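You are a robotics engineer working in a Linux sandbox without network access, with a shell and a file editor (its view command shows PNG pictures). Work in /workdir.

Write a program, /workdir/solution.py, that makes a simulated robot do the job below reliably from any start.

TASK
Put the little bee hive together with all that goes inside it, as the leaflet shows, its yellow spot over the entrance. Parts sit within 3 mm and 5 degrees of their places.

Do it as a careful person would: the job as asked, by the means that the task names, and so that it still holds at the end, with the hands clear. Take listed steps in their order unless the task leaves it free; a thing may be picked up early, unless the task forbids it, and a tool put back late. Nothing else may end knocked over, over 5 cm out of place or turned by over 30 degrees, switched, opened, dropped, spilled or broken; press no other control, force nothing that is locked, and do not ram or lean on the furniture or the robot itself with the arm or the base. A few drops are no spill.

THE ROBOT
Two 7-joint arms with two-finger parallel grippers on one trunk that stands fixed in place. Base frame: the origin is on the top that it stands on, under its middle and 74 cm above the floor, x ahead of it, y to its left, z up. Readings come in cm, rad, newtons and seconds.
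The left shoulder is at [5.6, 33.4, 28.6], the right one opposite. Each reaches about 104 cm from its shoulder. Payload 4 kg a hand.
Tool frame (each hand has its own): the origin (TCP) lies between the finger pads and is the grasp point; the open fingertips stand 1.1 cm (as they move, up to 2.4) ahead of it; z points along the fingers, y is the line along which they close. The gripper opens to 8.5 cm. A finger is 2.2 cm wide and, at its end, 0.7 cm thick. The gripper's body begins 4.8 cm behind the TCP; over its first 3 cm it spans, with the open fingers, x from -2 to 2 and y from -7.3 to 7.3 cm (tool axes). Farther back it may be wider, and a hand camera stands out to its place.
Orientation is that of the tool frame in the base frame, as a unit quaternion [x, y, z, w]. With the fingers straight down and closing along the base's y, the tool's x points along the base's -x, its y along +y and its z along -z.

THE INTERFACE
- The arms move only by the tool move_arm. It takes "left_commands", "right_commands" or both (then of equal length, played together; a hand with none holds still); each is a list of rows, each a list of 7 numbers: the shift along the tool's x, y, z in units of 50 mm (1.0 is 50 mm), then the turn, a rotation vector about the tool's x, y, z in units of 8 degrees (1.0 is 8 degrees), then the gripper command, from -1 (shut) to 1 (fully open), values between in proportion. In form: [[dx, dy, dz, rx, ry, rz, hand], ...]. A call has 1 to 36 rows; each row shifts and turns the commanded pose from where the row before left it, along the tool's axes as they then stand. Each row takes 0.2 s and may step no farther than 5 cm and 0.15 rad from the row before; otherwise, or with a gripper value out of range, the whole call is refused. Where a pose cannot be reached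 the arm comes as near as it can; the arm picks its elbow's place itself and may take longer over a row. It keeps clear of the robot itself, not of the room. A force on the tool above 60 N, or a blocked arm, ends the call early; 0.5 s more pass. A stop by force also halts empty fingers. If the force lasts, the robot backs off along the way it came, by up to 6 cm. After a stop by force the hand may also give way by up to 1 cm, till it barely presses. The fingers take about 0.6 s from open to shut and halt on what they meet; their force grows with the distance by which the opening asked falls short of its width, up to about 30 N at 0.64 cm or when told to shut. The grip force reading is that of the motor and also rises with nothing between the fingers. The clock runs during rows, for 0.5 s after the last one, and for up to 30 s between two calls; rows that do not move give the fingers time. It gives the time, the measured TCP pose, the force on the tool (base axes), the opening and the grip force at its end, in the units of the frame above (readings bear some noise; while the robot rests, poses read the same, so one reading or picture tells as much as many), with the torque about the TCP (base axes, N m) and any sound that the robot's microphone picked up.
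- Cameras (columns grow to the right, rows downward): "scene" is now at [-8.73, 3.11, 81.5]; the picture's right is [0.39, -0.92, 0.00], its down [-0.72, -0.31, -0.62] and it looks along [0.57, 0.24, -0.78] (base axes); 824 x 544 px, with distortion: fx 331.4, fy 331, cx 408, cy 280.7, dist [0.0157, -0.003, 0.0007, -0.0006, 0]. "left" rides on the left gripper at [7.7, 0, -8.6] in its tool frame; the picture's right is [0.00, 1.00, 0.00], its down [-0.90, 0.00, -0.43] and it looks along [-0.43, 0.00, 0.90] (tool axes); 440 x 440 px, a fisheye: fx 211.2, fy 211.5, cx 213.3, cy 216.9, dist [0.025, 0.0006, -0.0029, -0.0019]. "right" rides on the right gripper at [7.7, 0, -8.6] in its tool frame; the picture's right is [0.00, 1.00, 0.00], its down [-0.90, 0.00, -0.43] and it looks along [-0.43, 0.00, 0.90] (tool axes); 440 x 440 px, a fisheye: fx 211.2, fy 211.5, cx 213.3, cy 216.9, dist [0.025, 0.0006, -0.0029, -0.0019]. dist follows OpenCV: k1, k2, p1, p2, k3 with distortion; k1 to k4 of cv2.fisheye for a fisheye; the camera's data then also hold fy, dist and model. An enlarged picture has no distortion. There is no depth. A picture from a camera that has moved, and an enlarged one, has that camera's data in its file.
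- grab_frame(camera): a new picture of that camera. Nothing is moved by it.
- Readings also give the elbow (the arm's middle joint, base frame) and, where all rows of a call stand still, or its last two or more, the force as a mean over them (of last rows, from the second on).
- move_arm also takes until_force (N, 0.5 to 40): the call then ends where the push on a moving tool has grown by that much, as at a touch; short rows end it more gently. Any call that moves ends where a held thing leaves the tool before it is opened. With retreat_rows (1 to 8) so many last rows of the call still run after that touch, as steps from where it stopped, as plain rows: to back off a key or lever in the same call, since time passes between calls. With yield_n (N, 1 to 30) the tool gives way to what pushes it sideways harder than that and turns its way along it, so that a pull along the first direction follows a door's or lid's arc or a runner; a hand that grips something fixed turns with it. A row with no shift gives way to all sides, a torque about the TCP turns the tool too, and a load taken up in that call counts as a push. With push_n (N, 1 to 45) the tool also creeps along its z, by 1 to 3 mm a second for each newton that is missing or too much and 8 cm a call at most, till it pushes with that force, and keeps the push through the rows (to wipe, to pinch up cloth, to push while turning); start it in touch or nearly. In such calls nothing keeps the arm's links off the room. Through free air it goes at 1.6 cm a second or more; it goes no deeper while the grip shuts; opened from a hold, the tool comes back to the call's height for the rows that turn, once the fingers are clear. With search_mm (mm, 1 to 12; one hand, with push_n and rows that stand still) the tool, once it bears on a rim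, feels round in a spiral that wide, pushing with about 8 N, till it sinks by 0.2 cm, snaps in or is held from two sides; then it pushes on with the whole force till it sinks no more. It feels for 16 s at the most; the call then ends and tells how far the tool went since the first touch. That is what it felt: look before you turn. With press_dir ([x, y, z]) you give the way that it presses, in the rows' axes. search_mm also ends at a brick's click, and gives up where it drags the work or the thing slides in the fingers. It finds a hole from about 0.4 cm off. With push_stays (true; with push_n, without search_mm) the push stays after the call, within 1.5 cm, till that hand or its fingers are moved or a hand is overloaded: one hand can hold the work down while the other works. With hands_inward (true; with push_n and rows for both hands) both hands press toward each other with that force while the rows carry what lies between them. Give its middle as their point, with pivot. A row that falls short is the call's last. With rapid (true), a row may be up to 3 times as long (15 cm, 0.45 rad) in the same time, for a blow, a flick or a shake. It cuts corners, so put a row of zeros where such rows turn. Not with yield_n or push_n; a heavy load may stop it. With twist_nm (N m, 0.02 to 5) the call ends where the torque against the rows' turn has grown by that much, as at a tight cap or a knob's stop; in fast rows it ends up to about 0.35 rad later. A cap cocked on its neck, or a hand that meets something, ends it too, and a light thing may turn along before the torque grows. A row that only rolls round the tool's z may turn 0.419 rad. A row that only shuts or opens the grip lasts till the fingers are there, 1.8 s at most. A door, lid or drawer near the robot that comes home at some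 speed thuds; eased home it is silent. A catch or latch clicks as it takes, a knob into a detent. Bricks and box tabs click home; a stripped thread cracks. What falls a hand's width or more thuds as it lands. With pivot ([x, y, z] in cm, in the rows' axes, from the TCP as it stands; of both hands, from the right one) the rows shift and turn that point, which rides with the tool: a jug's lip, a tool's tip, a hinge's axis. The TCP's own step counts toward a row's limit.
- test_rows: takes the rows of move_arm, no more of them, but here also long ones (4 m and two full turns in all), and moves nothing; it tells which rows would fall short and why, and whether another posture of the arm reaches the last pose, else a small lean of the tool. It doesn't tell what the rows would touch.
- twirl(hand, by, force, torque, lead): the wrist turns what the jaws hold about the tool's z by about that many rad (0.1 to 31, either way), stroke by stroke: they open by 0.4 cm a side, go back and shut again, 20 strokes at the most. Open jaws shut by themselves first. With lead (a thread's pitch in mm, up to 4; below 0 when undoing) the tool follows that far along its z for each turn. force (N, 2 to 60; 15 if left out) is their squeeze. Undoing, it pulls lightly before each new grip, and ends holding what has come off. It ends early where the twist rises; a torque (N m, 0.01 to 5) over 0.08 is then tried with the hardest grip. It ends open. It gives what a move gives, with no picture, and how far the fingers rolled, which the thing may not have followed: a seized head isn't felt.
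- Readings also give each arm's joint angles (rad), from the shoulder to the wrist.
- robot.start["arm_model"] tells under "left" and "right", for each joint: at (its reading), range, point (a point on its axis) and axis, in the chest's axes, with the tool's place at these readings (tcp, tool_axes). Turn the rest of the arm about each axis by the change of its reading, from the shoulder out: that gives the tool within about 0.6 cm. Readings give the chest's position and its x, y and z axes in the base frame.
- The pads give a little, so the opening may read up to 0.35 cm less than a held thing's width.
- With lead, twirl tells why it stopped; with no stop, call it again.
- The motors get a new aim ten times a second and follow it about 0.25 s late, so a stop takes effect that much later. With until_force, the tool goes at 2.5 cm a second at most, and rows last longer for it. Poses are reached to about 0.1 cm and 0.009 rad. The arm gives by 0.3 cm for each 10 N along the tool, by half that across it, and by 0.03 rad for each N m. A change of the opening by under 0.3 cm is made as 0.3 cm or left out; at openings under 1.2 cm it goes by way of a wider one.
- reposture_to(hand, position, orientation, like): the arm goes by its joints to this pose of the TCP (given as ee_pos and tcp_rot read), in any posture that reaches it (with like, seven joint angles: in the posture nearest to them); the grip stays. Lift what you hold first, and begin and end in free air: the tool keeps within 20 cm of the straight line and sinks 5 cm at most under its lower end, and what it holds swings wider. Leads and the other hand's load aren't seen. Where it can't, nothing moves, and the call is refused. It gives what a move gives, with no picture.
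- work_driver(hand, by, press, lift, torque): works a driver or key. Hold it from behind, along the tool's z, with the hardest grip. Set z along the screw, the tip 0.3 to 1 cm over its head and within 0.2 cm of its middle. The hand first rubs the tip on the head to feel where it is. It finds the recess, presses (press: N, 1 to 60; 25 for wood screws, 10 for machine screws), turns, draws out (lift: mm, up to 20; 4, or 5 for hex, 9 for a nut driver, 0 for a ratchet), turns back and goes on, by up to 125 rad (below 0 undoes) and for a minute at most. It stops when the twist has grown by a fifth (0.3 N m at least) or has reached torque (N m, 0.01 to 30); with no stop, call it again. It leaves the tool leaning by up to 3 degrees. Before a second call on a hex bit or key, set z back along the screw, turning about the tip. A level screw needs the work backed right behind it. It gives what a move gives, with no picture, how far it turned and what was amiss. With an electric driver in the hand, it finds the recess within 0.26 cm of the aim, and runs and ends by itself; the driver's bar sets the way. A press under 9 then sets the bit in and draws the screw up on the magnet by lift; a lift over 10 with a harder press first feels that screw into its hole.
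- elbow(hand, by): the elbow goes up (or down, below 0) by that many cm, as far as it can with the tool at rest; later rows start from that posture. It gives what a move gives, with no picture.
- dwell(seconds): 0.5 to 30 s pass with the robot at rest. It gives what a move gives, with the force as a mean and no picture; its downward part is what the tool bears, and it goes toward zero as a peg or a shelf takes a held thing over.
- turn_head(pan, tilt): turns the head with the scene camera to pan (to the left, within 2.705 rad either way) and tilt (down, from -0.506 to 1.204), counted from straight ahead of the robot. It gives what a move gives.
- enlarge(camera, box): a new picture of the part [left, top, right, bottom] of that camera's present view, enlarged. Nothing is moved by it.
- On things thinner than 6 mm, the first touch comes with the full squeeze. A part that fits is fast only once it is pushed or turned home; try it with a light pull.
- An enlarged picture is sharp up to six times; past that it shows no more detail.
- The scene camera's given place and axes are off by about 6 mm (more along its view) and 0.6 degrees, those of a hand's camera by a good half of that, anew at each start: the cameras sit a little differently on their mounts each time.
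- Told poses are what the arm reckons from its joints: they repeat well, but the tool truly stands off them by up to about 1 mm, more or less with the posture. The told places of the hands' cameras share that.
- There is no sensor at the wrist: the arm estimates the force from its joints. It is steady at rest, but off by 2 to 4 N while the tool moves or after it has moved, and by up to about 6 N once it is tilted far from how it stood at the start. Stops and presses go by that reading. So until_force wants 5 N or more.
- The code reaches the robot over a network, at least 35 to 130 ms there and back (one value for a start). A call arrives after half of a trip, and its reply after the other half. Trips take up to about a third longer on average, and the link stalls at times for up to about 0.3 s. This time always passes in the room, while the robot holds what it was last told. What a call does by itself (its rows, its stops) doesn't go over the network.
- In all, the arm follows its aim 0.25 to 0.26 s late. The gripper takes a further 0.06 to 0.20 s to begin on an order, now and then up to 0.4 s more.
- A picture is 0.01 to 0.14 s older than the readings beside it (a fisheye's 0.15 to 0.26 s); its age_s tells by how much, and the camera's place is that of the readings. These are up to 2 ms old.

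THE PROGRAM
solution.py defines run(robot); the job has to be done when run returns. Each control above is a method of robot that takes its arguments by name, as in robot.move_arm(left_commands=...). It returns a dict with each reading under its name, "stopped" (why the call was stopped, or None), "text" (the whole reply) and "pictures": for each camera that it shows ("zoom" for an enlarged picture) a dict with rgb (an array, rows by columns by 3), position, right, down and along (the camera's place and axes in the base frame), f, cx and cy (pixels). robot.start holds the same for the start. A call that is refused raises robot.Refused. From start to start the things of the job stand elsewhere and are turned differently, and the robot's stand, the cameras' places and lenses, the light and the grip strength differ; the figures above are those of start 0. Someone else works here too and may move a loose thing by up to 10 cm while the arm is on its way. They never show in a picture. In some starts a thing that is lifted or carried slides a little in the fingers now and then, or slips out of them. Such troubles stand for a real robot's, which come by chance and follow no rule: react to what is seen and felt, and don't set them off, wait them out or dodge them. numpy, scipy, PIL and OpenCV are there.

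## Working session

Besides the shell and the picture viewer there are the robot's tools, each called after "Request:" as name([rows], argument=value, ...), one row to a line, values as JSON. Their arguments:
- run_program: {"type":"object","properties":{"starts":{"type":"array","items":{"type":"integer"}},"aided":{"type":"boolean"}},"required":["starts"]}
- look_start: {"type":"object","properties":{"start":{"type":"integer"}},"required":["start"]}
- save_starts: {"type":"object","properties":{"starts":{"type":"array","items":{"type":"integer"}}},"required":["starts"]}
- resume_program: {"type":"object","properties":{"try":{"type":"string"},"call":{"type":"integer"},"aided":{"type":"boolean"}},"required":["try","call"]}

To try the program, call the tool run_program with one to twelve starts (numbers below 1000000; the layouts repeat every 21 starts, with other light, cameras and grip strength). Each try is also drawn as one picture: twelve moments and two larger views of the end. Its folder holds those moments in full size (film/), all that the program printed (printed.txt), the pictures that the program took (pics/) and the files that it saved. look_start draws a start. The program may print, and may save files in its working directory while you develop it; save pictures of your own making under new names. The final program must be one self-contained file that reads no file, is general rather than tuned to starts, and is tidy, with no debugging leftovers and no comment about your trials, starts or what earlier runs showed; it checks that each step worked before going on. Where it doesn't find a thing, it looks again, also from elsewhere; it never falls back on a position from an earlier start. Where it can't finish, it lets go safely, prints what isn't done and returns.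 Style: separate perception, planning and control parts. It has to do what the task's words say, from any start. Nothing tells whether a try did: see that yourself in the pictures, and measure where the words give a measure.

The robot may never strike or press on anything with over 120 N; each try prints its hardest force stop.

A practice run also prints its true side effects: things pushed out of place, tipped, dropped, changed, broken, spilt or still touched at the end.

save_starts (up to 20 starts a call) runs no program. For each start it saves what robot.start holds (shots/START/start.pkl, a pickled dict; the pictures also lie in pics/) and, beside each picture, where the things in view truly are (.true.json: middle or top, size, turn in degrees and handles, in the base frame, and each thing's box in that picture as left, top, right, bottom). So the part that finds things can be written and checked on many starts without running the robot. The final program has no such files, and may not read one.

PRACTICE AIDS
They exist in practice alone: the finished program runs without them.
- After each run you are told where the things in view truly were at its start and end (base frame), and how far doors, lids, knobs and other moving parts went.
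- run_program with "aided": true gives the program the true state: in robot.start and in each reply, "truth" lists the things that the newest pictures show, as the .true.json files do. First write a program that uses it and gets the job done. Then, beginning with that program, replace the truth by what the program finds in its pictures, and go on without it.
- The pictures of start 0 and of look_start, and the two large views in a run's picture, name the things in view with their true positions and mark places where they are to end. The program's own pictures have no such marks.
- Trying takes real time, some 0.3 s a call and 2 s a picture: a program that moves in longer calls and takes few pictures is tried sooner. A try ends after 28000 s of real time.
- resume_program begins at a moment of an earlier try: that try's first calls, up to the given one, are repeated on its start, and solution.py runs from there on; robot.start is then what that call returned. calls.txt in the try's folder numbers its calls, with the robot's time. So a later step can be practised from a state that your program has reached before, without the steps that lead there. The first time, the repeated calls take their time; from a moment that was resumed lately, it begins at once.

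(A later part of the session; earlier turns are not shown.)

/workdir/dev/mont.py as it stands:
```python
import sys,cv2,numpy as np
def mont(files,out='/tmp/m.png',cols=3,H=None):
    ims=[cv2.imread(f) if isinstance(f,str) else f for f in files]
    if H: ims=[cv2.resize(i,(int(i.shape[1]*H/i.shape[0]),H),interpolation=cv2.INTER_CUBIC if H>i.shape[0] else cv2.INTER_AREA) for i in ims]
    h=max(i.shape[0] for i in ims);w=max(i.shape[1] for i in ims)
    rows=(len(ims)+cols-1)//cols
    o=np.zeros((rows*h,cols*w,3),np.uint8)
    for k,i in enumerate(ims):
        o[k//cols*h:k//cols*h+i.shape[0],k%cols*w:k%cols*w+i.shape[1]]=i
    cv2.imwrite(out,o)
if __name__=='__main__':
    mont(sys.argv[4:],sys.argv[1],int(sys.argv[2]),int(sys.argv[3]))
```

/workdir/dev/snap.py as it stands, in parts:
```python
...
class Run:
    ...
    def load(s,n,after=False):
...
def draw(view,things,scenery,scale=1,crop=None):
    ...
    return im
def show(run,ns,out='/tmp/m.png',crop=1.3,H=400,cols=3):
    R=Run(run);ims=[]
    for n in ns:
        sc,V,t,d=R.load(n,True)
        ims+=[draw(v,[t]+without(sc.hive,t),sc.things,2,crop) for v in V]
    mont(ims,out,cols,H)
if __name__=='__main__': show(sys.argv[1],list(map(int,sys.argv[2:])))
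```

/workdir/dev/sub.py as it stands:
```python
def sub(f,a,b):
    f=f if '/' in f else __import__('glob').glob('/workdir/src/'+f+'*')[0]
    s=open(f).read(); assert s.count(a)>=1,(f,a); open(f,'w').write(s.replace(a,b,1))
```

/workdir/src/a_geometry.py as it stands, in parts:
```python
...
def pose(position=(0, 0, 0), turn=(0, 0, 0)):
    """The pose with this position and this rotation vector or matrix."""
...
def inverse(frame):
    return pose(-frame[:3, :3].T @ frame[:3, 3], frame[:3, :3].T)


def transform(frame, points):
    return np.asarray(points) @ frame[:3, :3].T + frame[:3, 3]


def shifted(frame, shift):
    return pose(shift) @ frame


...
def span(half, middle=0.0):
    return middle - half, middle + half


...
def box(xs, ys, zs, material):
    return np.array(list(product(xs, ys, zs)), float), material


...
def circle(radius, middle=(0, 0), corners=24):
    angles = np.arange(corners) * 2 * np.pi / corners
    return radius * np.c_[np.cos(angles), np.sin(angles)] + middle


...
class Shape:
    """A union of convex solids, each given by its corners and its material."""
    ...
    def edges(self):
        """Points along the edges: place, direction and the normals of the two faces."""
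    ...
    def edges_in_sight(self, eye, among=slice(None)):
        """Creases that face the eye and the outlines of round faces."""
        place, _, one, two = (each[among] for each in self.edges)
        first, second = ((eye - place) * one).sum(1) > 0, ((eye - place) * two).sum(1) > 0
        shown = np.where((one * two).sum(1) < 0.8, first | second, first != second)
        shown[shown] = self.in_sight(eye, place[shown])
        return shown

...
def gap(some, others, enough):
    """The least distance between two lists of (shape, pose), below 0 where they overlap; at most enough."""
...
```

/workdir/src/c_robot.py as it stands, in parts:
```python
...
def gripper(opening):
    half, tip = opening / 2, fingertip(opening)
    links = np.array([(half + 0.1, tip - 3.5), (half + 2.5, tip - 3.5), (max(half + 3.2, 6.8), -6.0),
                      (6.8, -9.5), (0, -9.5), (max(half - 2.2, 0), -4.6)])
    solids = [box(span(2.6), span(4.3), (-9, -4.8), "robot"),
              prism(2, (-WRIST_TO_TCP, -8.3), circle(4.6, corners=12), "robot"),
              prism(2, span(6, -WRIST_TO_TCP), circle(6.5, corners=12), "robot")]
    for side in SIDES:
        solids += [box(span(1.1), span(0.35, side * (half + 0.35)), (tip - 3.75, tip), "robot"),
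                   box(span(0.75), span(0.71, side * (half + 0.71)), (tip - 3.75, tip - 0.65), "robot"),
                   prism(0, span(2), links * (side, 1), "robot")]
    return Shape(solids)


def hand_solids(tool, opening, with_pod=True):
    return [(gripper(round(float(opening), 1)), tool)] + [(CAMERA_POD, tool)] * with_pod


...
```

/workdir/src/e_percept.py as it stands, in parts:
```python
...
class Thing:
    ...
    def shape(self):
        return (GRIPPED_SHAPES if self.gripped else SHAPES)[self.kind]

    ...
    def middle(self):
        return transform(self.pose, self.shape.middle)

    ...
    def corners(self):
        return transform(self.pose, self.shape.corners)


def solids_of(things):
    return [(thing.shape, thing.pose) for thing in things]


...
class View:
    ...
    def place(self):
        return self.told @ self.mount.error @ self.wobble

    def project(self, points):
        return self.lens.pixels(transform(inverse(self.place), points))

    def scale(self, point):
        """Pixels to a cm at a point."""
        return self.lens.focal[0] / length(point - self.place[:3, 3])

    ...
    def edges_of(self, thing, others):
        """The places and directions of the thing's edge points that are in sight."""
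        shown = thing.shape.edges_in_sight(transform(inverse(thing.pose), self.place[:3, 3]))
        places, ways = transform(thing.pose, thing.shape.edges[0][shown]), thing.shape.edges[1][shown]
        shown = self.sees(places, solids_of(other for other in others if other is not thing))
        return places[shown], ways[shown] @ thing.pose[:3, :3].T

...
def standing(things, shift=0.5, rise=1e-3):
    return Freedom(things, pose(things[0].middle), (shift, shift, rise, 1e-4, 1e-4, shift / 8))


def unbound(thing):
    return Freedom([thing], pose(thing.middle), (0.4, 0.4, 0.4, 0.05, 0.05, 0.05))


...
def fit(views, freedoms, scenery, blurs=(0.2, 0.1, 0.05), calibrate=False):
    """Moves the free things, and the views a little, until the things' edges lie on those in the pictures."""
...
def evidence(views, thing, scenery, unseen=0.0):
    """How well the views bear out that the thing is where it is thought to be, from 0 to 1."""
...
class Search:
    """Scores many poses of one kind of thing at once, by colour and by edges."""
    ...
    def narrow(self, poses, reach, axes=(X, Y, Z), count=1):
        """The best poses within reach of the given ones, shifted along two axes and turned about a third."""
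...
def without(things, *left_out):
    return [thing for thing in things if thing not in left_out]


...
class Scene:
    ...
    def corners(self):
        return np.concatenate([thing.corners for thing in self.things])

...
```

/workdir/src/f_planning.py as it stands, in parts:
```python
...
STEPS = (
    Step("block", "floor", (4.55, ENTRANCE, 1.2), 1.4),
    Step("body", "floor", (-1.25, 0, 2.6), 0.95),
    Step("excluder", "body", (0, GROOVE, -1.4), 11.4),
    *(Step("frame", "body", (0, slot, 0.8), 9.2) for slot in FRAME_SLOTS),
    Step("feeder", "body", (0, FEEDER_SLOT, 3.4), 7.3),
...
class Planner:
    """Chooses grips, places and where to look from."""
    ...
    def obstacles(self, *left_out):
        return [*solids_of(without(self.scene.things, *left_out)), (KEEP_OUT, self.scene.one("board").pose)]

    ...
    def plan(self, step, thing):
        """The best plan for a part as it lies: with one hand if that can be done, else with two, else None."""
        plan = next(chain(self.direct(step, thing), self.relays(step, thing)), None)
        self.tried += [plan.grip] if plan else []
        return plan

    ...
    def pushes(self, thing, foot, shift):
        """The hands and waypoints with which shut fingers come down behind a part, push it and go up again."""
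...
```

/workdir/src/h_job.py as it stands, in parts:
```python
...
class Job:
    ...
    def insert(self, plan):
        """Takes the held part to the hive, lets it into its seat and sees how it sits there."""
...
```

```bash
cd /workdir; awk '$1>640 && $1<900' runs/019_start1100/log.txt | grep -v 'feel True\|settle\|align True\|slide True\|held miss\|  > ' | cut -c1-220 | head -40;  echo; awk '$1>314 && $1<545' runs/019_start1102/log.txt | grep 'plan\|confirm\|feel\|SHORT' | cut -c1-200 | head -24; awk '$1>1172 && $1<1306' runs/019_start1102/log.txt | grep 'plan\|confirm\|feel\|SHORT' | cut -c1-200
```

```text
 642.5 !! INJECT frame 5 at [66.52, -26.06, 27.75]
 642.5 !! Setback go the part slipped out
 657.5 !! #43 trace_hive True [-0.12  0.07  0.  ]
 657.5   #44 recover True frame [ 66.69 -24.5    5.88] [   0.1  -31.7 -177.1] moved [  0.17   1.59 -10.35] ev 0.62 [0.96, 0.91, 0.34, 0.64]  true [66.6, -24.4, 5.9] y90.0 t20 err [ 0.09 -0.1  -0.02] cpu 27.5
 657.5 !! found frame [ 66.69 -24.5    5.88] [   0.1  -31.7 -177.1] rr [ 0.09 -0.1  -0.02]
 657.5  plan right [-20.  -8.   2.] [-0. -8. -0.] w 1.4 open 3.4
 691.7   #45 refresh cpu 0.2 [0.68 0.91 0.66 0.91 0.89 0.65 0.8  0.75 0.57 0.69 0.56 0.62 0.96 0.67 0.83 0.84]
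 691.7   #46 confirm True frame [ 66.72 -24.51   5.87] [  -0.   -31.7 -176.9] moved [ 0.02 -0.01 -0.02] ev 0.88 [0.0, 0.89, 0.82, 0.9]  true [66.6, -24.4, 5.9] y90.0 t20 err [ 0.12 -0.11 -0.03] cpu 1.3
 698.0   #47 confirm True frame [ 66.68 -24.49   5.95] [   0.3  -31.8 -177. ] moved [-0.03  0.02  0.08] ev 0.89 [0.89, 0.89]  true [66.6, -24.4, 5.9] y90.0 t20 err [ 0.08 -0.09  0.05] cpu 0.7
 700.1  grasped 1.4 42.6 F [-0.5 -0.9 -0.7]
 707.9   #48 measure True frame [51.89  9.12 21.13] [  -0.6    1.1 -179.9] moved [-0.06  0.02  0.  ] ev 0.85 [0.82, 0.84, 0.86] hive 0.80 true [51.8, 9.2, 21.1] y90.0 t1 err [ 0.09 -0.08  0.03] cpu 1.5
 711.6   #49 measure True frame [52.12  8.85 19.  ] [   0.5   -0.3 -179.8] moved [-0.01 -0.02 -0.3 ] ev 0.84 [0.71, 0.84, 0.87] hive 0.81 true [52.1, 8.9, 19.0] y90.0 t0 err [ 0.02 -0.05 -0.  ] cpu 1.5
 726.3   #50 measure True frame [52.08  8.88  9.35] [  -0.1    0.4 -179.9] moved [ 0.02 -0.01 -0.04] ev 0.86 [0.87, 0.9, 0.73] hive 0.79 true [52.0, 9.0, 9.4] y90.0 t0 err [ 0.08 -0.12 -0.05] cpu 1.5
 726.3  lower True
 731.2   #51 measure True frame [52.06  8.86  9.35] [   0.1   -0.  -179.9] moved [-0.01 -0.01  0.  ] ev 0.87 [0.89, 0.89, 0.79] hive 0.80 true [52.0, 8.9, 9.4] y90.0 t0 err [ 0.06 -0.04 -0.05] cpu 1.5
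 731.2  inspect [0.01 0.01 0.  ] tilt 0.0 turn 0.1 true [ 0.01 -0.    0.05]
 731.2 ===== frame
 731.2  plan right [-20.  -0.   0.] [-0.  0. -0.] w 1.4 open 3.4
 737.8   #52 refresh cpu 0.2 [0.76 0.91 0.75 0.91 0.89 0.67 0.81 0.81 0.17 0.74 0.56 0.62 0.96 0.75 0.83 0.91]
 737.8   #53 confirm False frame [ 66.68 -24.52   6.04] [   0.4  -31.6 -177.1] moved [0. 0. 0.] ev 0.16 [0.04, 0.24, 0.17, 0.13]  true [66.5, -16.0, 6.0] y90.0 t0 err [ 0.18 -8.52  0.04] cpu 1.3
 737.8 !! Setback pick the part is not where it was
 758.0 !! #54 trace_hive True [-0.14  0.06 -0.  ]
 758.0   #55 recover True frame [ 85.57 -17.4    7.86] [ 93.9  74.1 -10.2] moved [18.89  7.12  1.82] ev 0.64 [0.7, 0.75, 0.0, 0.55]  true [66.5, -16.0, 6.0] y90.0 t0 err [19.07 -1.4   1.86] cpu 15.4
 758.0 !! found frame [ 85.57 -17.4    7.86] [ 93.9  74.1 -10.2] rr [19.07 -1.4   1.86]
 758.0  plan right [ 11. -36. -82.] [ 52. -24.  83.] w 1.4 open 3.4 TAKER [ 52.46 -16.83  26.64] [-64.   9.  66.] [-0.  0. -0.]
 782.7   #56 refresh cpu 0.2 [0.66 0.9  0.69 0.91 0.89 0.8  0.76 0.77 0.54 0.72 0.57 0.76 0.95 0.52 0.79 0.83]
 782.7   #57 confirm True frame [ 85.6  -17.54   7.82] [ 93.2  75.4 -10.1] moved [ 0.03 -0.14 -0.04] ev 0.57 [0.75, 0.57, 0.45, 0.56]  true [66.5, -16.0, 6.0] y90.0 t0 err [19.1  -1.54  1.82] cpu 1.2
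 788.8   #58 confirm True frame [ 84.91 -18.01   7.86] [ 96.3  70.  -17.6] moved [-0.69 -0.47  0.04] ev 0.68 [0.81, 0.57]  true [66.5, -16.0, 6.0] y90.0 t0 err [18.41 -2.01  1.86] cpu 0.6
 788.8 !! Setback grasp the part is not between the fingers
 802.7   #59 recover True frame [ 66.53 -16.16   5.95] [   0.    -0.  -179.8] moved [-18.38   1.84  -1.91] ev 0.70 [0.82, 0.65, 0.69, 0.68]  true [66.5, -16.0, 6.0] y90.0 t0 err [ 0.03 -0.16 -0.05] cpu 15.5
 802.7 !! found frame [ 66.53 -16.16   5.95] [   0.    -0.  -179.8] rr [ 0.03 -0.16 -0.05]
 802.7 !! no plan
 802.7 !! shove frame None
 836.3   #60 recover True frame [ 66.56 -16.14   5.95] [   0.    -0.  -179.9] moved [0.03 0.02 0.  ] ev 0.71 [0.92, 0.62, 0.56, 0.68]  true [66.5, -16.0, 6.0] y90.0 t0 err [ 0.06 -0.14 -0.05] cpu 17.0
 836.3 !! found frame [ 66.56 -16.14   5.95] [   0.    -0.  -179.9] rr [ 0.06 -0.14 -0.05]
 836.3 !! no plan
 836.3 !! shove frame None
 869.7   #61 recover True frame [ 66.61 -16.15   5.95] [   0.    -0.  -179.9] moved [ 0.05 -0.    0.  ] ev 0.73 [0.74, 0.93, 0.5, 0.7]  true [66.5, -16.0, 6.0] y90.0 t0 err [ 0.11 -0.15 -0.05] cpu 15.4
 869.7 !! found frame [ 66.61 -16.15   5.95] [   0.    -0.  -179.9] rr [ 0.11 -0.15 -0.05]
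 869.7 !! no plan

 339.8   #27 confirm True excluder [56.89  1.79  5.95] [ 121.4  -16.6 -122.9] moved [ 0.01 -0.04  0.09] ev 0.83 [0.49, 0.83, 0.86, 0.84]  true [57.0, 1.8, 5.9] y87.0 t90 err [-0.11 -0.01  0.05] cpu 1.
 348.1    feel True [ 0.02 -0.01 -0.05] F [-1.9  2.   0.1]
 348.1   #28 confirm True excluder [56.39  2.17  5.88] [119.8   8.9 119.6] moved [-0.49  0.38 -0.08] ev 0.67 [0.24, 0.71]  true [57.0, 1.8, 5.9] y87.0 t90 err [-0.61  0.37 -0.02] cpu 0.8
 359.4  plan right [-13. -14.  -2.] [ 39.  15. -63.] w 0.4 open 2.4 TAKER [ 51.1  -16.26  23.29] [-29. -18. 115.] [ 0.  0. -0.]
 385.5   #31 confirm True excluder [56.89  1.78  5.95] [ 121.5  -16.6 -122.9] moved [-0.02 -0.03  0.05] ev 0.83 [0.48, 0.83, 0.84, 0.85]  true [57.0, 1.8, 5.9] y87.0 t90 err [-0.11 -0.02  0.05] cpu 1.
 393.8    feel True [ 0.   -0.01  0.01] F [-3.1  1.7 -0.6]
 393.8   #32 confirm False excluder [56.89  1.78  5.95] [ 121.5  -16.6 -122.9] moved [0. 0. 0.] ev 0.77 [0.6, 0.77]  true [57.0, 1.8, 5.9] y87.0 t90 err [-0.11 -0.02  0.05] cpu 0.8
 409.2  plan left [-12.   1.  -3.] [-33.  -8.  96.] w 0.4 open 2.4 TAKER [53.98 -3.   25.82] [ 41.   2. -81.] [ -0. -15.  -0.]
 440.6   #35 confirm True excluder [56.99  1.84  5.86] [ 121.8  -16.5 -122.6] moved [0.14 0.04 0.  ] ev 0.83 [0.39, 0.83, 0.87, 0.84]  true [57.0, 1.8, 5.9] y87.0 t90 err [-0.01  0.04 -0.04] cpu 1.4
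 446.9    feel True [0.01 0.02 0.02] F [0.3 1.7 0.6]
 446.9   #36 confirm False excluder [56.99  1.84  5.86] [ 121.8  -16.5 -122.6] moved [0. 0. 0.] ev 0.72 [0.45, 0.73]  true [57.0, 1.8, 5.9] y87.0 t90 err [-0.01  0.04 -0.04] cpu 0.7
 465.6  plan left [-12.   1.  -3.] [-33.  -8.  96.] w 0.4 open 2.4 TAKER [53.98 -3.   25.82] [ 41.   2. -81.] [ -0. -15.  -0.]
 491.1   #39 confirm True excluder [57.    1.85  5.85] [ 121.8  -16.6 -122.6] moved [ 0.09 -0.06 -0.  ] ev 0.84 [0.44, 0.82, 0.87, 0.85]  true [57.0, 1.8, 5.9] y87.0 t90 err [ 0.    0.05 -0.05] cpu 1.
 497.4    feel True [-0.1  -0.01  0.02] F [ 0.4  1.  -0.3]
 497.4   #40 confirm False excluder [57.    1.85  5.85] [ 121.8  -16.6 -122.6] moved [0. 0. 0.] ev 0.66 [0.48, 0.66]  true [57.0, 1.8, 5.9] y87.0 t90 err [ 0.    0.05 -0.05] cpu 0.7
 508.4  plan right [-13. -14.  -2.] [ 39.  15. -63.] w 0.4 open 2.4 TAKER [ 51.1  -16.26  23.29] [-29. -18. 115.] [ 0.  0. -0.]
 540.8   #43 confirm True excluder [56.87  1.78  5.95] [ 121.4  -16.6 -122.9] moved [-0.08 -0.11  0.1 ] ev 0.82 [0.5, 0.81, 0.84, 0.85]  true [57.0, 1.8, 5.9] y87.0 t90 err [-0.13 -0.02  0.05] cpu 1.4
1172.4  plan left [-0.  8. -0.] [ 0.  8. -0.] w 3.2 open 5.2
1199.7   #120 confirm True cork [61.7  20.26  3.22] [ 0.  -0.5  0. ] moved [ 0.05 -0.13  0.06] ev 0.93 [0.97, 0.0, 0.83, 0.0]  true [61.8, 20.2, 3.2] y89.0 t0 err [-0.1   0.06  0.02] cpu 1.2
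1205.4    feel False [0.02 0.05 2.6 ] F [0.2 0.5 0. ]
1205.4   #121 confirm True cork [61.74 20.24  3.23] [-0.  -0.1 -0. ] moved [ 0.04 -0.02  0.01] ev 0.94 [0.94, 0.0]  true [61.8, 20.2, 3.2] y89.0 t0 err [-0.06  0.04  0.03] cpu 0.6
1220.6  plan left [-0. 12. -0.] [ 0.  8. -0.] w 3.2 open 5.2
1247.2   #124 confirm True cork [61.69 20.25  3.21] [-0.2  0.2  0. ] moved [ 0.08 -0.14  0.04] ev 0.91 [0.96, 0.0, 0.82, 0.0]  true [61.8, 20.2, 3.2] y89.0 t0 err [-0.11  0.05  0.01] cpu 1.2
1253.3    feel False [0.11 0.02 2.57] F [ 1.2  0.7 -0.7]
1253.3   #125 confirm True cork [61.73 20.25  3.21] [-0.4 -0.1 -0. ] moved [0.03 0.   0.  ] ev 0.95 [0.95, 0.0]  true [61.8, 20.2, 3.2] y89.0 t0 err [-0.07  0.05  0.01] cpu 0.7
1272.6  plan left [ 0. 16.  0.] [ 0. 15. -0.] w 3.2 open 5.2
1300.2   #128 confirm True cork [61.72 20.25  3.21] [ 0.1 -0.2  0. ] moved [ 0.07 -0.15  0.07] ev 0.93 [0.97, 0.0, 0.85, 0.0]  true [61.8, 20.2, 3.2] y89.0 t0 err [-0.08  0.05  0.01] cpu 1.2
1305.7    feel True [ 0.01 -0.   -0.11] F [1.5 1.  0.2]
1305.7   #129 confirm True cork [61.74 20.23  3.22] [-0.5  0.2  0. ] moved [ 0.02 -0.02  0.01] ev 0.91 [0.91, 0.0]  true [61.8, 20.2, 3.2] y89.0 t0 err [-0.06  0.03  0.02] cpu 0.7
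```

```bash
cd /workdir; export OMP_NUM_THREADS=1; python3 - <<'E'
exec(open('/workdir/dev/snap.py').read().split("if __name__")[0])
R=Run('019_start1102')
ims=[]
def hand(v,h):
    class T: pass
    out=[]
    for sh,fr in hand_solids(v.meta['tools'][h],v.meta['widths'][h]):
        t=T();t.shape=sh;t.pose=fr;out.append(t)
    im=cv2.resize(v.rgb[...,::-1],None,fx=1.5,fy=1.5,interpolation=cv2.INTER_CUBIC)
    for t in out:
        sh=t.shape.edges_in_sight(transform(inverse(t.pose),v.place[:3,3]))
        for u in (v.project(transform(t.pose,t.shape.edges[0][sh]))+.5)*1.5-.5: cv2.circle(im,tuple((u*16).round().astype(int)),14,(255,0,255),-1,cv2.LINE_AA,4)
    return im
for n,k,h in ((156,2,'right'),(120,1,'left'),(119,1,'left'),(120,2,'left')):
    sc,V,t,d=R.load(n,True);ims.append(hand(V[k],h))
mont(ims,'/tmp/m.png',2,560)
E
```

```text
(no output)
```

View /tmp/m.png

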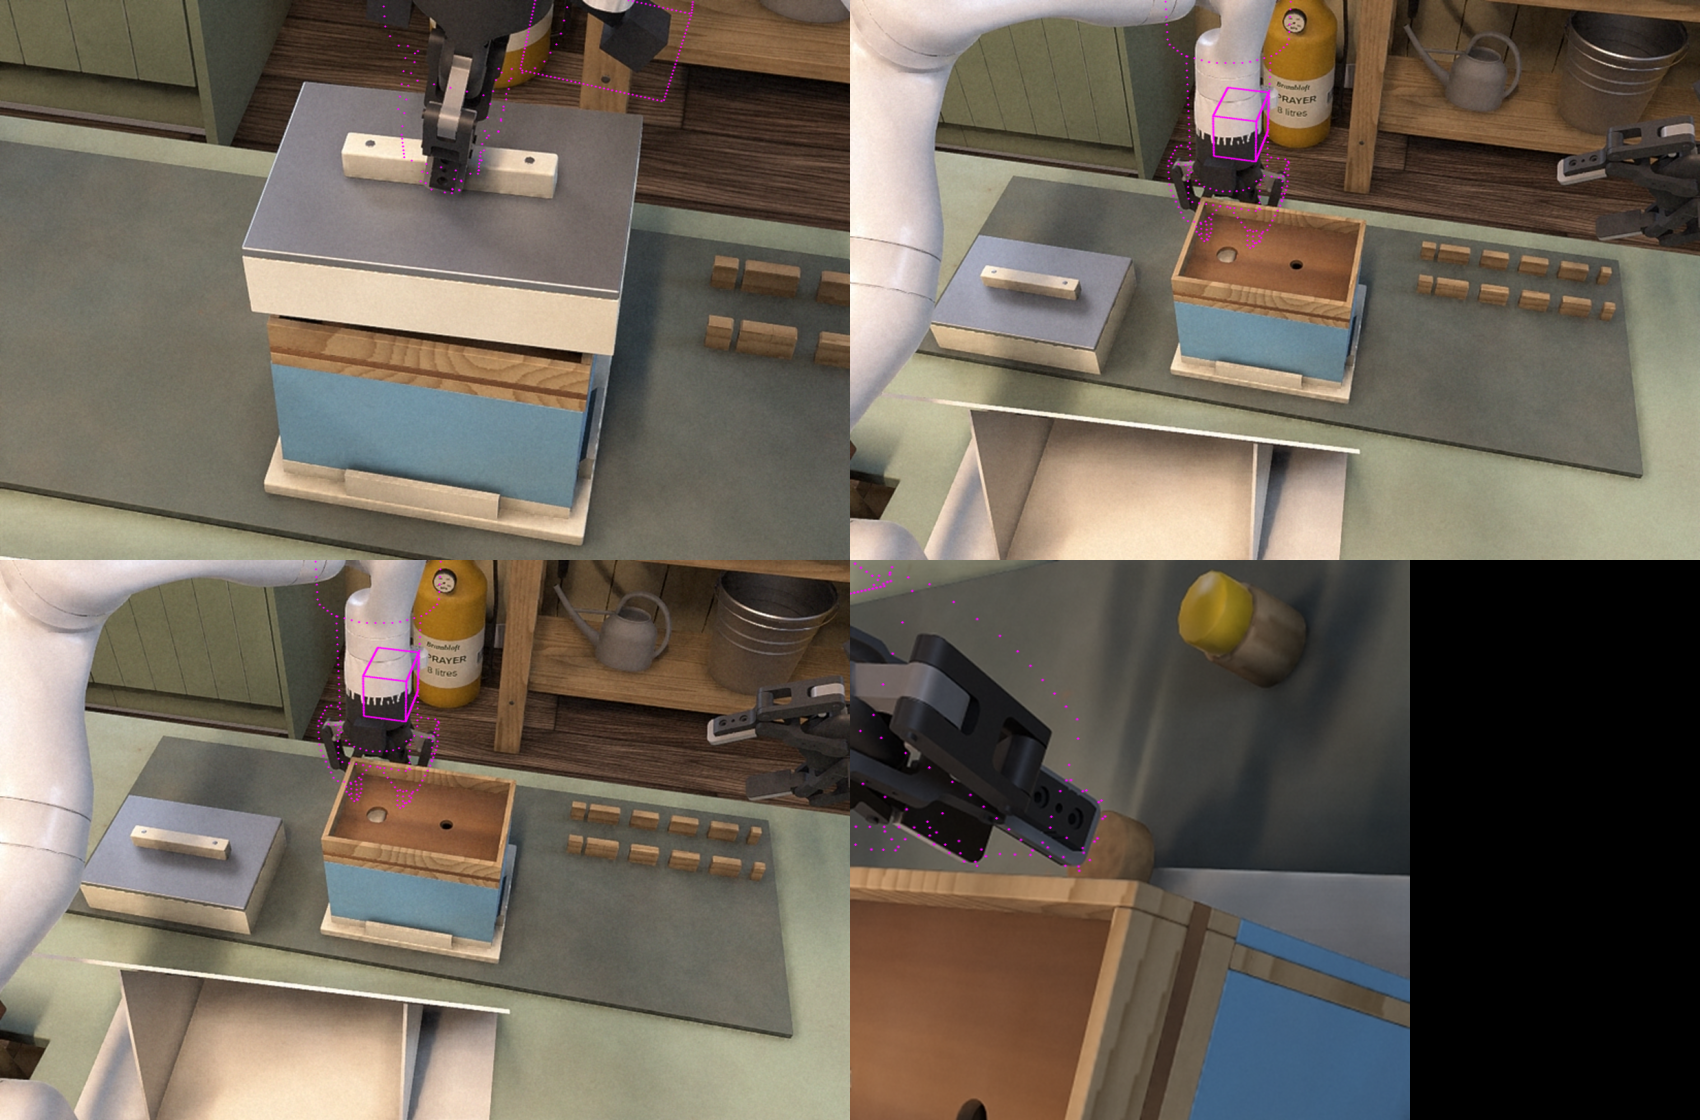

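```bash
cd /workdir; export OMP_NUM_THREADS=1; cat > /tmp/h.py <<'E'
exec(open('/workdir/dev/snap.py').read().split("if __name__")[0])
R=Run('019_start1102')
B=Shape([box((float(sys.argv[1]),-3),span(float(sys.argv[2])),(float(sys.argv[3]),float(sys.argv[4])),'r')])
ims=[]
def hand(v,h,s=3):
    fr=v.meta['tools'][h]
    im=cv2.resize(v.rgb[...,::-1],None,fx=s,fy=s,interpolation=cv2.INTER_CUBIC)
    im=np.uint8(255*(im/255.)**.6)
    sh=B.edges_in_sight(transform(inverse(fr),v.place[:3,3]))
    for u in (v.project(transform(fr,B.edges[0][sh]))+.5)*s-.5: cv2.circle(im,tuple((u*16).round().astype(int)),14,(255,0,255),-1,cv2.LINE_AA,4)
    u=v.project(transform(fr,B.middle))*s;r=int(v.scale(transform(fr,B.middle))*s*7)
    return cv2.getRectSubPix(im,(2*r,2*r),tuple(map(float,u)))
got=0
for n,k,h in ((158,2,'right'),(120,1,'left'),(132,2,'left'),(132,1,'left'),(155,1,'right'),(154,2,'right'),(154,0,'right'),(143,1,'left')):
    sc,V,t,d=R.load(n,True);ims.append(hand(V[k],h))
mont(ims,'/tmp/m.png',4,380)
E
python3 /tmp/h.py -6.3 1.6 -12.5 -8.5
```

```text
(no output)
```

View /tmp/m.png

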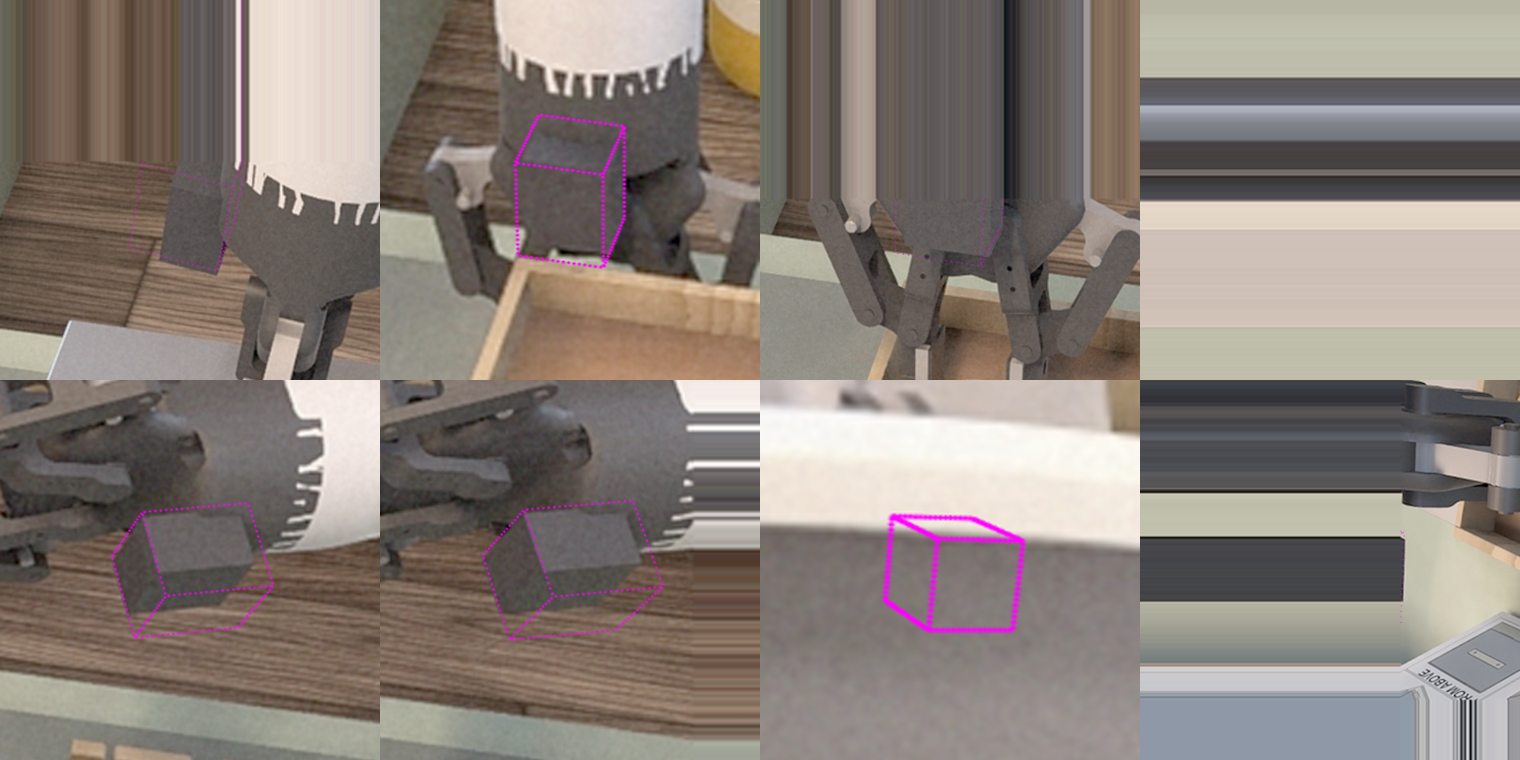

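```bash
cd /workdir; export OMP_NUM_THREADS=1; python3 - <<'E'
import sys; sys.path.insert(0,'/workdir/dev')
from sub import sub
sub('c','''    solids = [box(span(2.6), span(4.3), (-9, -4.8), "robot"),
''','''    solids = [box(span(2.6), span(4.3), (-9, -4.8), "robot"),
              box((-5.4, -3), span(1.7), (-12.3, -8.4), "robot"),
''')
exec(open('/workdir/dev/snap.py').read().split("if __name__")[0])
R=Run('019_start1102')
for n in (28,32,36,40):
    sc,V,t,d=R.load(n);p0=t.pose
    found = Search(V, t.kind, without(sc.things, t)).narrow(t.pose[None], 1.5, count=2)
    for p in (p0,*found):
        t.pose=p;fit(V,[unbound(t)],sc.things)
        print(n,t.middle,'ev %.2f'%evidence(V,t,sc.things),[(o.kind,round(float(g),2)) for o in without(sc.things,t) if (g:=gap(solids_of([t]),solids_of([o]),.3))<.3],end=' | ')
    print()
ims=[]
sc,V,t,d=R.load(31,True);ims+=[draw(v,[t],sc.things,2,1.6) for v in V[1:3]]
R=Run('019_start1100')
n=[k for k,d in enumerate(R.snaps) if d['name']=='recover'][1]
sc,V,t,d=R.load(n,True);print(n,t.kind);ims+=[draw(v,[t],sc.things,2,1.8) for v in V]
mont(ims,'/tmp/m.png',3,420)
E
```

```text
28 [57.05  1.68  5.57] ev 0.73 [('board', -0.45)] | 28 [56.29  2.18  5.95] ev 0.67 [('body', -0.24), ('floor', 0.16), ('board', 0.02)] | 28 [57.1   1.9   5.77] ev 0.56 [('board', -0.35)] | 
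32 [57.19  1.75  5.65] ev 0.76 [('body', 0.29), ('board', -0.44), ('fondant', 0.05)] | 32 [57.19  1.75  5.65] ev 0.76 [('body', 0.29), ('board', -0.44), ('fondant', 0.05)] | 32 [58.68  2.22  6.3 ] ev 0.72 [('body', -0.33), ('floor', 0.11), ('board', 0.27), ('fondant', -1.16)] | 
36 [57.15  1.8   5.62] ev 0.76 [('body', 0.26), ('board', -0.45), ('fondant', 0.09)] | 36 [58.33  2.2   5.96] ev 0.66 [('body', -0.1), ('floor', 0.15), ('board', -0.29), ('fondant', -1.0)] | 36 [57.15  1.8   5.62] ev 0.76 [('body', 0.26), ('board', -0.45), ('fondant', 0.09)] | 
40 [57.13  1.8   5.59] ev 0.74 [('body', 0.27), ('board', -0.45), ('fondant', 0.13)] | 40 [57.13  1.8   5.59] ev 0.74 [('body', 0.27), ('board', -0.45), ('fondant', 0.13)] | 40 [58.36  2.2   5.97] ev 0.70 [('body', -0.12), ('floor', 0.15), ('board', -0.27), ('fondant', -1.01)] | 
24 excluder
```

View /tmp/m.png

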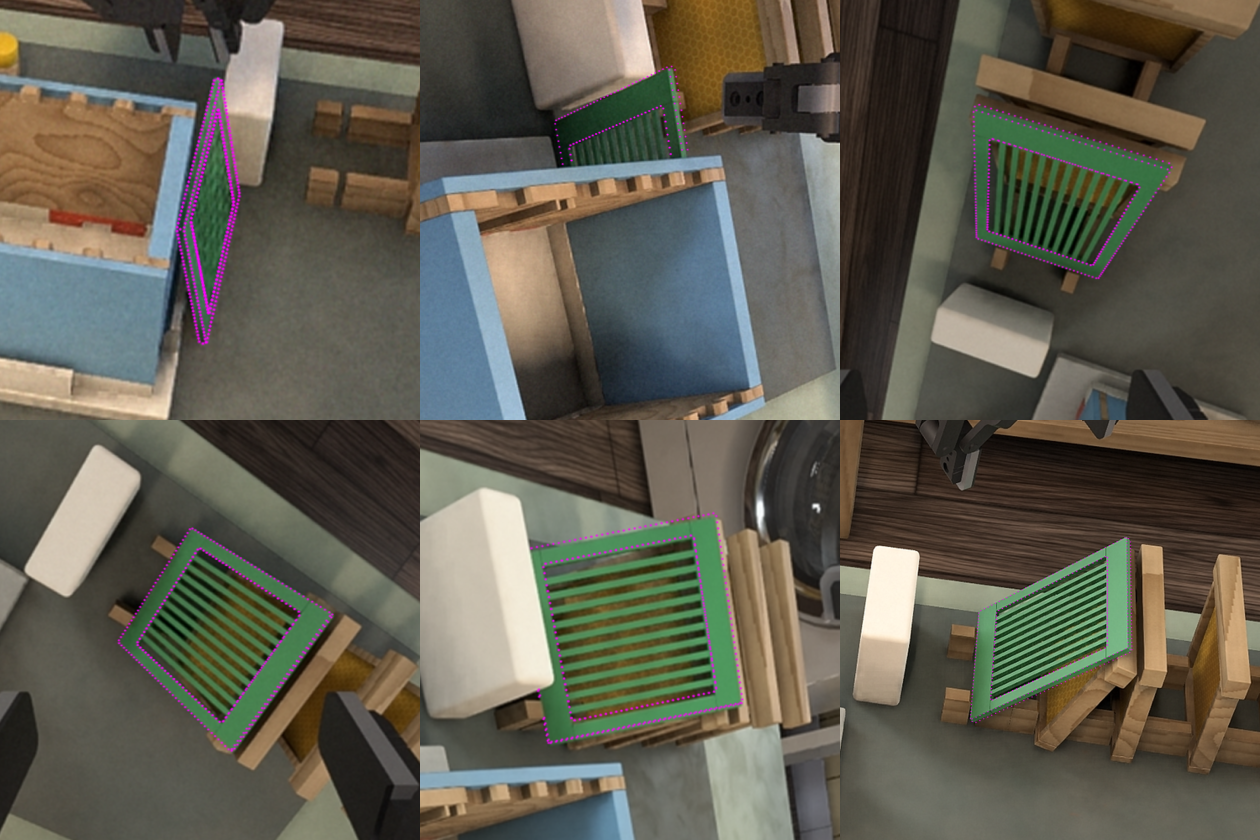

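```bash
cd /workdir; export OMP_NUM_THREADS=1; cat > /tmp/s1.py <<'E'
exec(open('/workdir/dev/snap.py').read().split("if __name__")[0])
R=Run('019_start1100')
sc,V,t,d=R.load(24,True);P=Planner(sc)
print([(o.kind,o.middle,round(float(g),2)) for o in without(sc.things,t) if (g:=gap(solids_of([t]),solids_of([o]),1))<1])
foot = np.append(t.middle[:2], t.corners[:, 2].min());print(foot)
p0=t.pose
for dist in (2,3,4):
  for sh in circle(dist,corners=4):
    shift=np.array([*sh,0]);t.pose=p0
    g=min(gap([(t.shape, shifted(t.pose, some + 0.2 * Z))], P.obstacles(t), 0) for some in np.linspace(0 * Z, shift, 12))
    if g<-.6: continue
    ps=[next(P.pushes(t,foot+Z*h,shift),None) for h in (0,2,4)]
    t.pose=shifted(p0,shift);t0=time.time();pl=P.plan(STEPS[2],t)
    print(shift,'%.2f'%g,[p and p[0] for p in ps],pl and (pl.hand,bool(pl.taker)),'%.1f'%(time.time()-t0))
E
python3 /tmp/s1.py; cat dev/plan5.py
```

```text
[('rack', array([66.9 , -5.01,  2.22]), -0.18), ('frame', array([ 66.61, -16.06,   5.95]), 0.8)]
[ 66.73 -10.21   2.84]
[2. 0. 0.] -0.04 ['left', 'left', 'right'] None 0.3
[0. 2. 0.] -0.26 [None, None, None] ('right', False) 0.4
[-2.  0.  0.] -0.04 [None, 'left', 'left'] None 9.2
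[-0. -2.  0.] -0.26 ['right', 'left', 'left'] None 2.3
[3. 0. 0.] -0.04 [None, 'left', 'right'] None 0.4
[0. 3. 0.] -0.26 [None, None, None] ('right', False) 0.2
[-3.  0.  0.] -0.04 [None, 'left', 'left'] None 7.5
[4. 0. 0.] -0.04 [None, 'left', 'right'] None 0.6
[0. 4. 0.] -0.26 [None, None, None] ('right', False) 0.3
[-4.  0.  0.] -0.04 [None, 'left', 'left'] ('right', False) 0.3
import sys;sys.path.insert(0,'/workdir/dev')
from plan1 import *
rs=np.random.default_rng(int(sys.argv[1]));N=int(sys.argv[2])
def state(O,k):
    sc,P=mk(O)
    for st in STEPS[:k]:
        th=P.next_part(st);th.pose=P.seat(st);sc.hive.append(th)
    return sc,P
for arg in sys.argv[3:]:
  k,li=map(int,arg.split(','));st=STEPS[k];lie=SHAPES[st.kind].lies[li];ok=0
  for n in range(N):
    O=[(63,13,0),(58,13,0),(58,18,0)][n%3];sc,P=state(O,k);th=P.next_part(st);home=th.middle
    for _ in range(300):
        c=home+(P.seat(st)[:3,3]-home)*rs.uniform(0,1)+rs.normal(0,4,3);c[2]=BOARD_HEIGHT;h=rs.uniform(0,2*np.pi)
        th.pose=pose(c,Z*h)@pose(-transform(lie,th.shape.middle)*(1,1,0))@lie
        if (abs((th.middle-O)[:2])<(15,42)).all() and gap(solids_of([th]),solids_of(t for t in sc.things if t is not th and t.kind!='board'),1)>0.2: break
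    relabel(th);out=''
    for rep in range(3):
        if P.plan(st,th): out+=' OK';break
        t0=time.time();f=P.shove(th);out+=' %s'%(th.middle-O)[:2].round(1)
        if not f: out+=' NOSHOVE %.0fs'%(time.time()-t0);break
        sh=(f[1][2]-f[1][1])[:3,3];sh=sh-.6*unit(sh);out+=' %s%s%s %.0fs'%(f[0][0],sh[:2].round(),LR(f[1][1]),time.time()-t0);th.pose=shifted(th.pose,sh)
    if out==' OK': ok+=1
    else: print(st.kind,li,O,out,flush=True)
  print(st.kind,li,'ok at once',ok,'of',N,flush=True)
```

```bash
cd /workdir; export OMP_NUM_THREADS=1; cat > /tmp/s2.py <<'E'
exec(open('/workdir/dev/snap.py').read().split("if __name__")[0])
import collections
A=collections.defaultdict(list)
for run in sys.argv[1:]:
    R=Run(run)
    for n,d in enumerate(R.snaps):
        if d['name']=='measure' and not d['args'] or d['name']=='recover':
            sc,V,t,d=R.load(n,True)
            fit(V,[standing(sc.hive)],sc.things)
            for h in sc.hive[1:]:
                e=evidence(V,h,sc.things,None)
                if e is not None:
                    A[h.kind].append(e)
                    if e<.45: print(run,n,d['name'],t.kind,'->',h.kind,'%.2f'%e,sum(len(v.edges_of(h,sc.things)[0]) for v in V),len(h.shape.edges[0]))
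for k,v in A.items(): print(k,len(v),np.percentile(v,[0,5,50]))
E
python3 /tmp/s2.py 018_start8 018_start9 018_start10 019_start1101 > /tmp/a.txt & python3 /tmp/s2.py 018_start11 019_start1102 019_start1100 > /tmp/b.txt; wait; cat /tmp/a.txt /tmp/b.txt
```

```text
018_start8 37 measure frame -> excluder 0.42 484 724
018_start8 51 measure frame -> block 0.06 103 212
018_start8 58 measure feeder -> block 0.00 100 212
018_start8 58 measure feeder -> excluder 0.43 367 724
018_start8 58 measure feeder -> frame 0.38 428 768
018_start8 65 measure fondant -> block 0.03 25 212
018_start8 65 measure fondant -> excluder 0.42 326 724
018_start8 65 measure fondant -> frame 0.38 265 768
018_start8 76 recover cork -> block 0.44 167 212
018_start9 54 measure frame -> block 0.00 82 212
018_start9 61 measure feeder -> block 0.00 82 212
018_start9 68 measure fondant -> block 0.00 38 212
018_start10 30 measure frame -> excluder 0.40 481 724
018_start10 37 measure frame -> excluder 0.35 439 724
018_start10 44 measure frame -> excluder 0.41 436 724
018_start10 58 measure feeder -> block 0.05 93 212
018_start10 58 measure feeder -> excluder 0.33 361 724
018_start10 65 measure fondant -> excluder 0.40 325 724
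018_start10 65 measure fondant -> frame 0.44 239 768
019_start1101 59 recover feeder -> block 0.00 43 212
019_start1101 72 recover fondant -> excluder 0.38 423 724
019_start1101 79 measure fondant -> excluder 0.39 339 724
019_start1101 94 recover cork -> block 0.28 105 212
019_start1101 105 recover plug -> block 0.29 101 212
019_start1101 111 recover plug -> block 0.12 102 212
block 32 [0.   0.   0.65]
body 52 [0.69 0.72 0.8 ]
excluder 27 [0.33 0.36 0.48]
frame 68 [0.38 0.5  0.75]
feeder 6 [0.61 0.62 0.69]
crown 13 [0.87 0.89 0.9 ]
cork 7 [0.85 0.86 0.91]
fondant 1 [0.83 0.83 0.83]
plug 1 [0.7 0.7 0.7]
018_start11 60 measure frame -> block 0.00 76 212
018_start11 67 measure feeder -> block 0.00 72 212
019_start1102 65 recover frame -> block 0.19 42 212
019_start1102 65 recover frame -> excluder 0.41 57 724
019_start1102 86 measure frame -> block 0.05 97 212
019_start1102 92 recover feeder -> block 0.02 145 212
019_start1102 99 measure feeder -> block 0.05 97 212
019_start1102 103 recover fondant -> block 0.44 26 212
019_start1102 103 recover fondant -> excluder 0.38 513 724
019_start1102 118 recover cork -> block 0.00 164 212
019_start1102 122 recover cork -> block 0.00 166 212
019_start1102 126 recover cork -> block 0.00 84 212
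019_start1102 137 recover plug -> block 0.35 166 212
019_start1102 150 recover roof -> block 0.00 82 212
019_start1102 150 recover roof -> cork 0.41 340 384
019_start1102 169 recover roof -> cork 0.28 27 384
019_start1102 169 recover roof -> plug 0.40 48 528
019_start1100 28 recover frame -> block 0.24 84 212
019_start1100 29 recover frame -> block 0.31 63 212
019_start1100 38 recover frame -> block 0.23 59 212Traceback (most recent call last):
  File "/tmp/s2.py", line 9, in <module>
    fit(V,[standing(sc.hive)],sc.things)
    ~~~^^^^^^^^^^^^^^^^^^^^^^^^^^^^^^^^^
  File "<string>", line 709, in fit
  File "<string>", line 613, in edges_of
  File "<string>", line 556, in solids_of
  File "<string>", line 544, in shape
KeyError: 'wasted'
```

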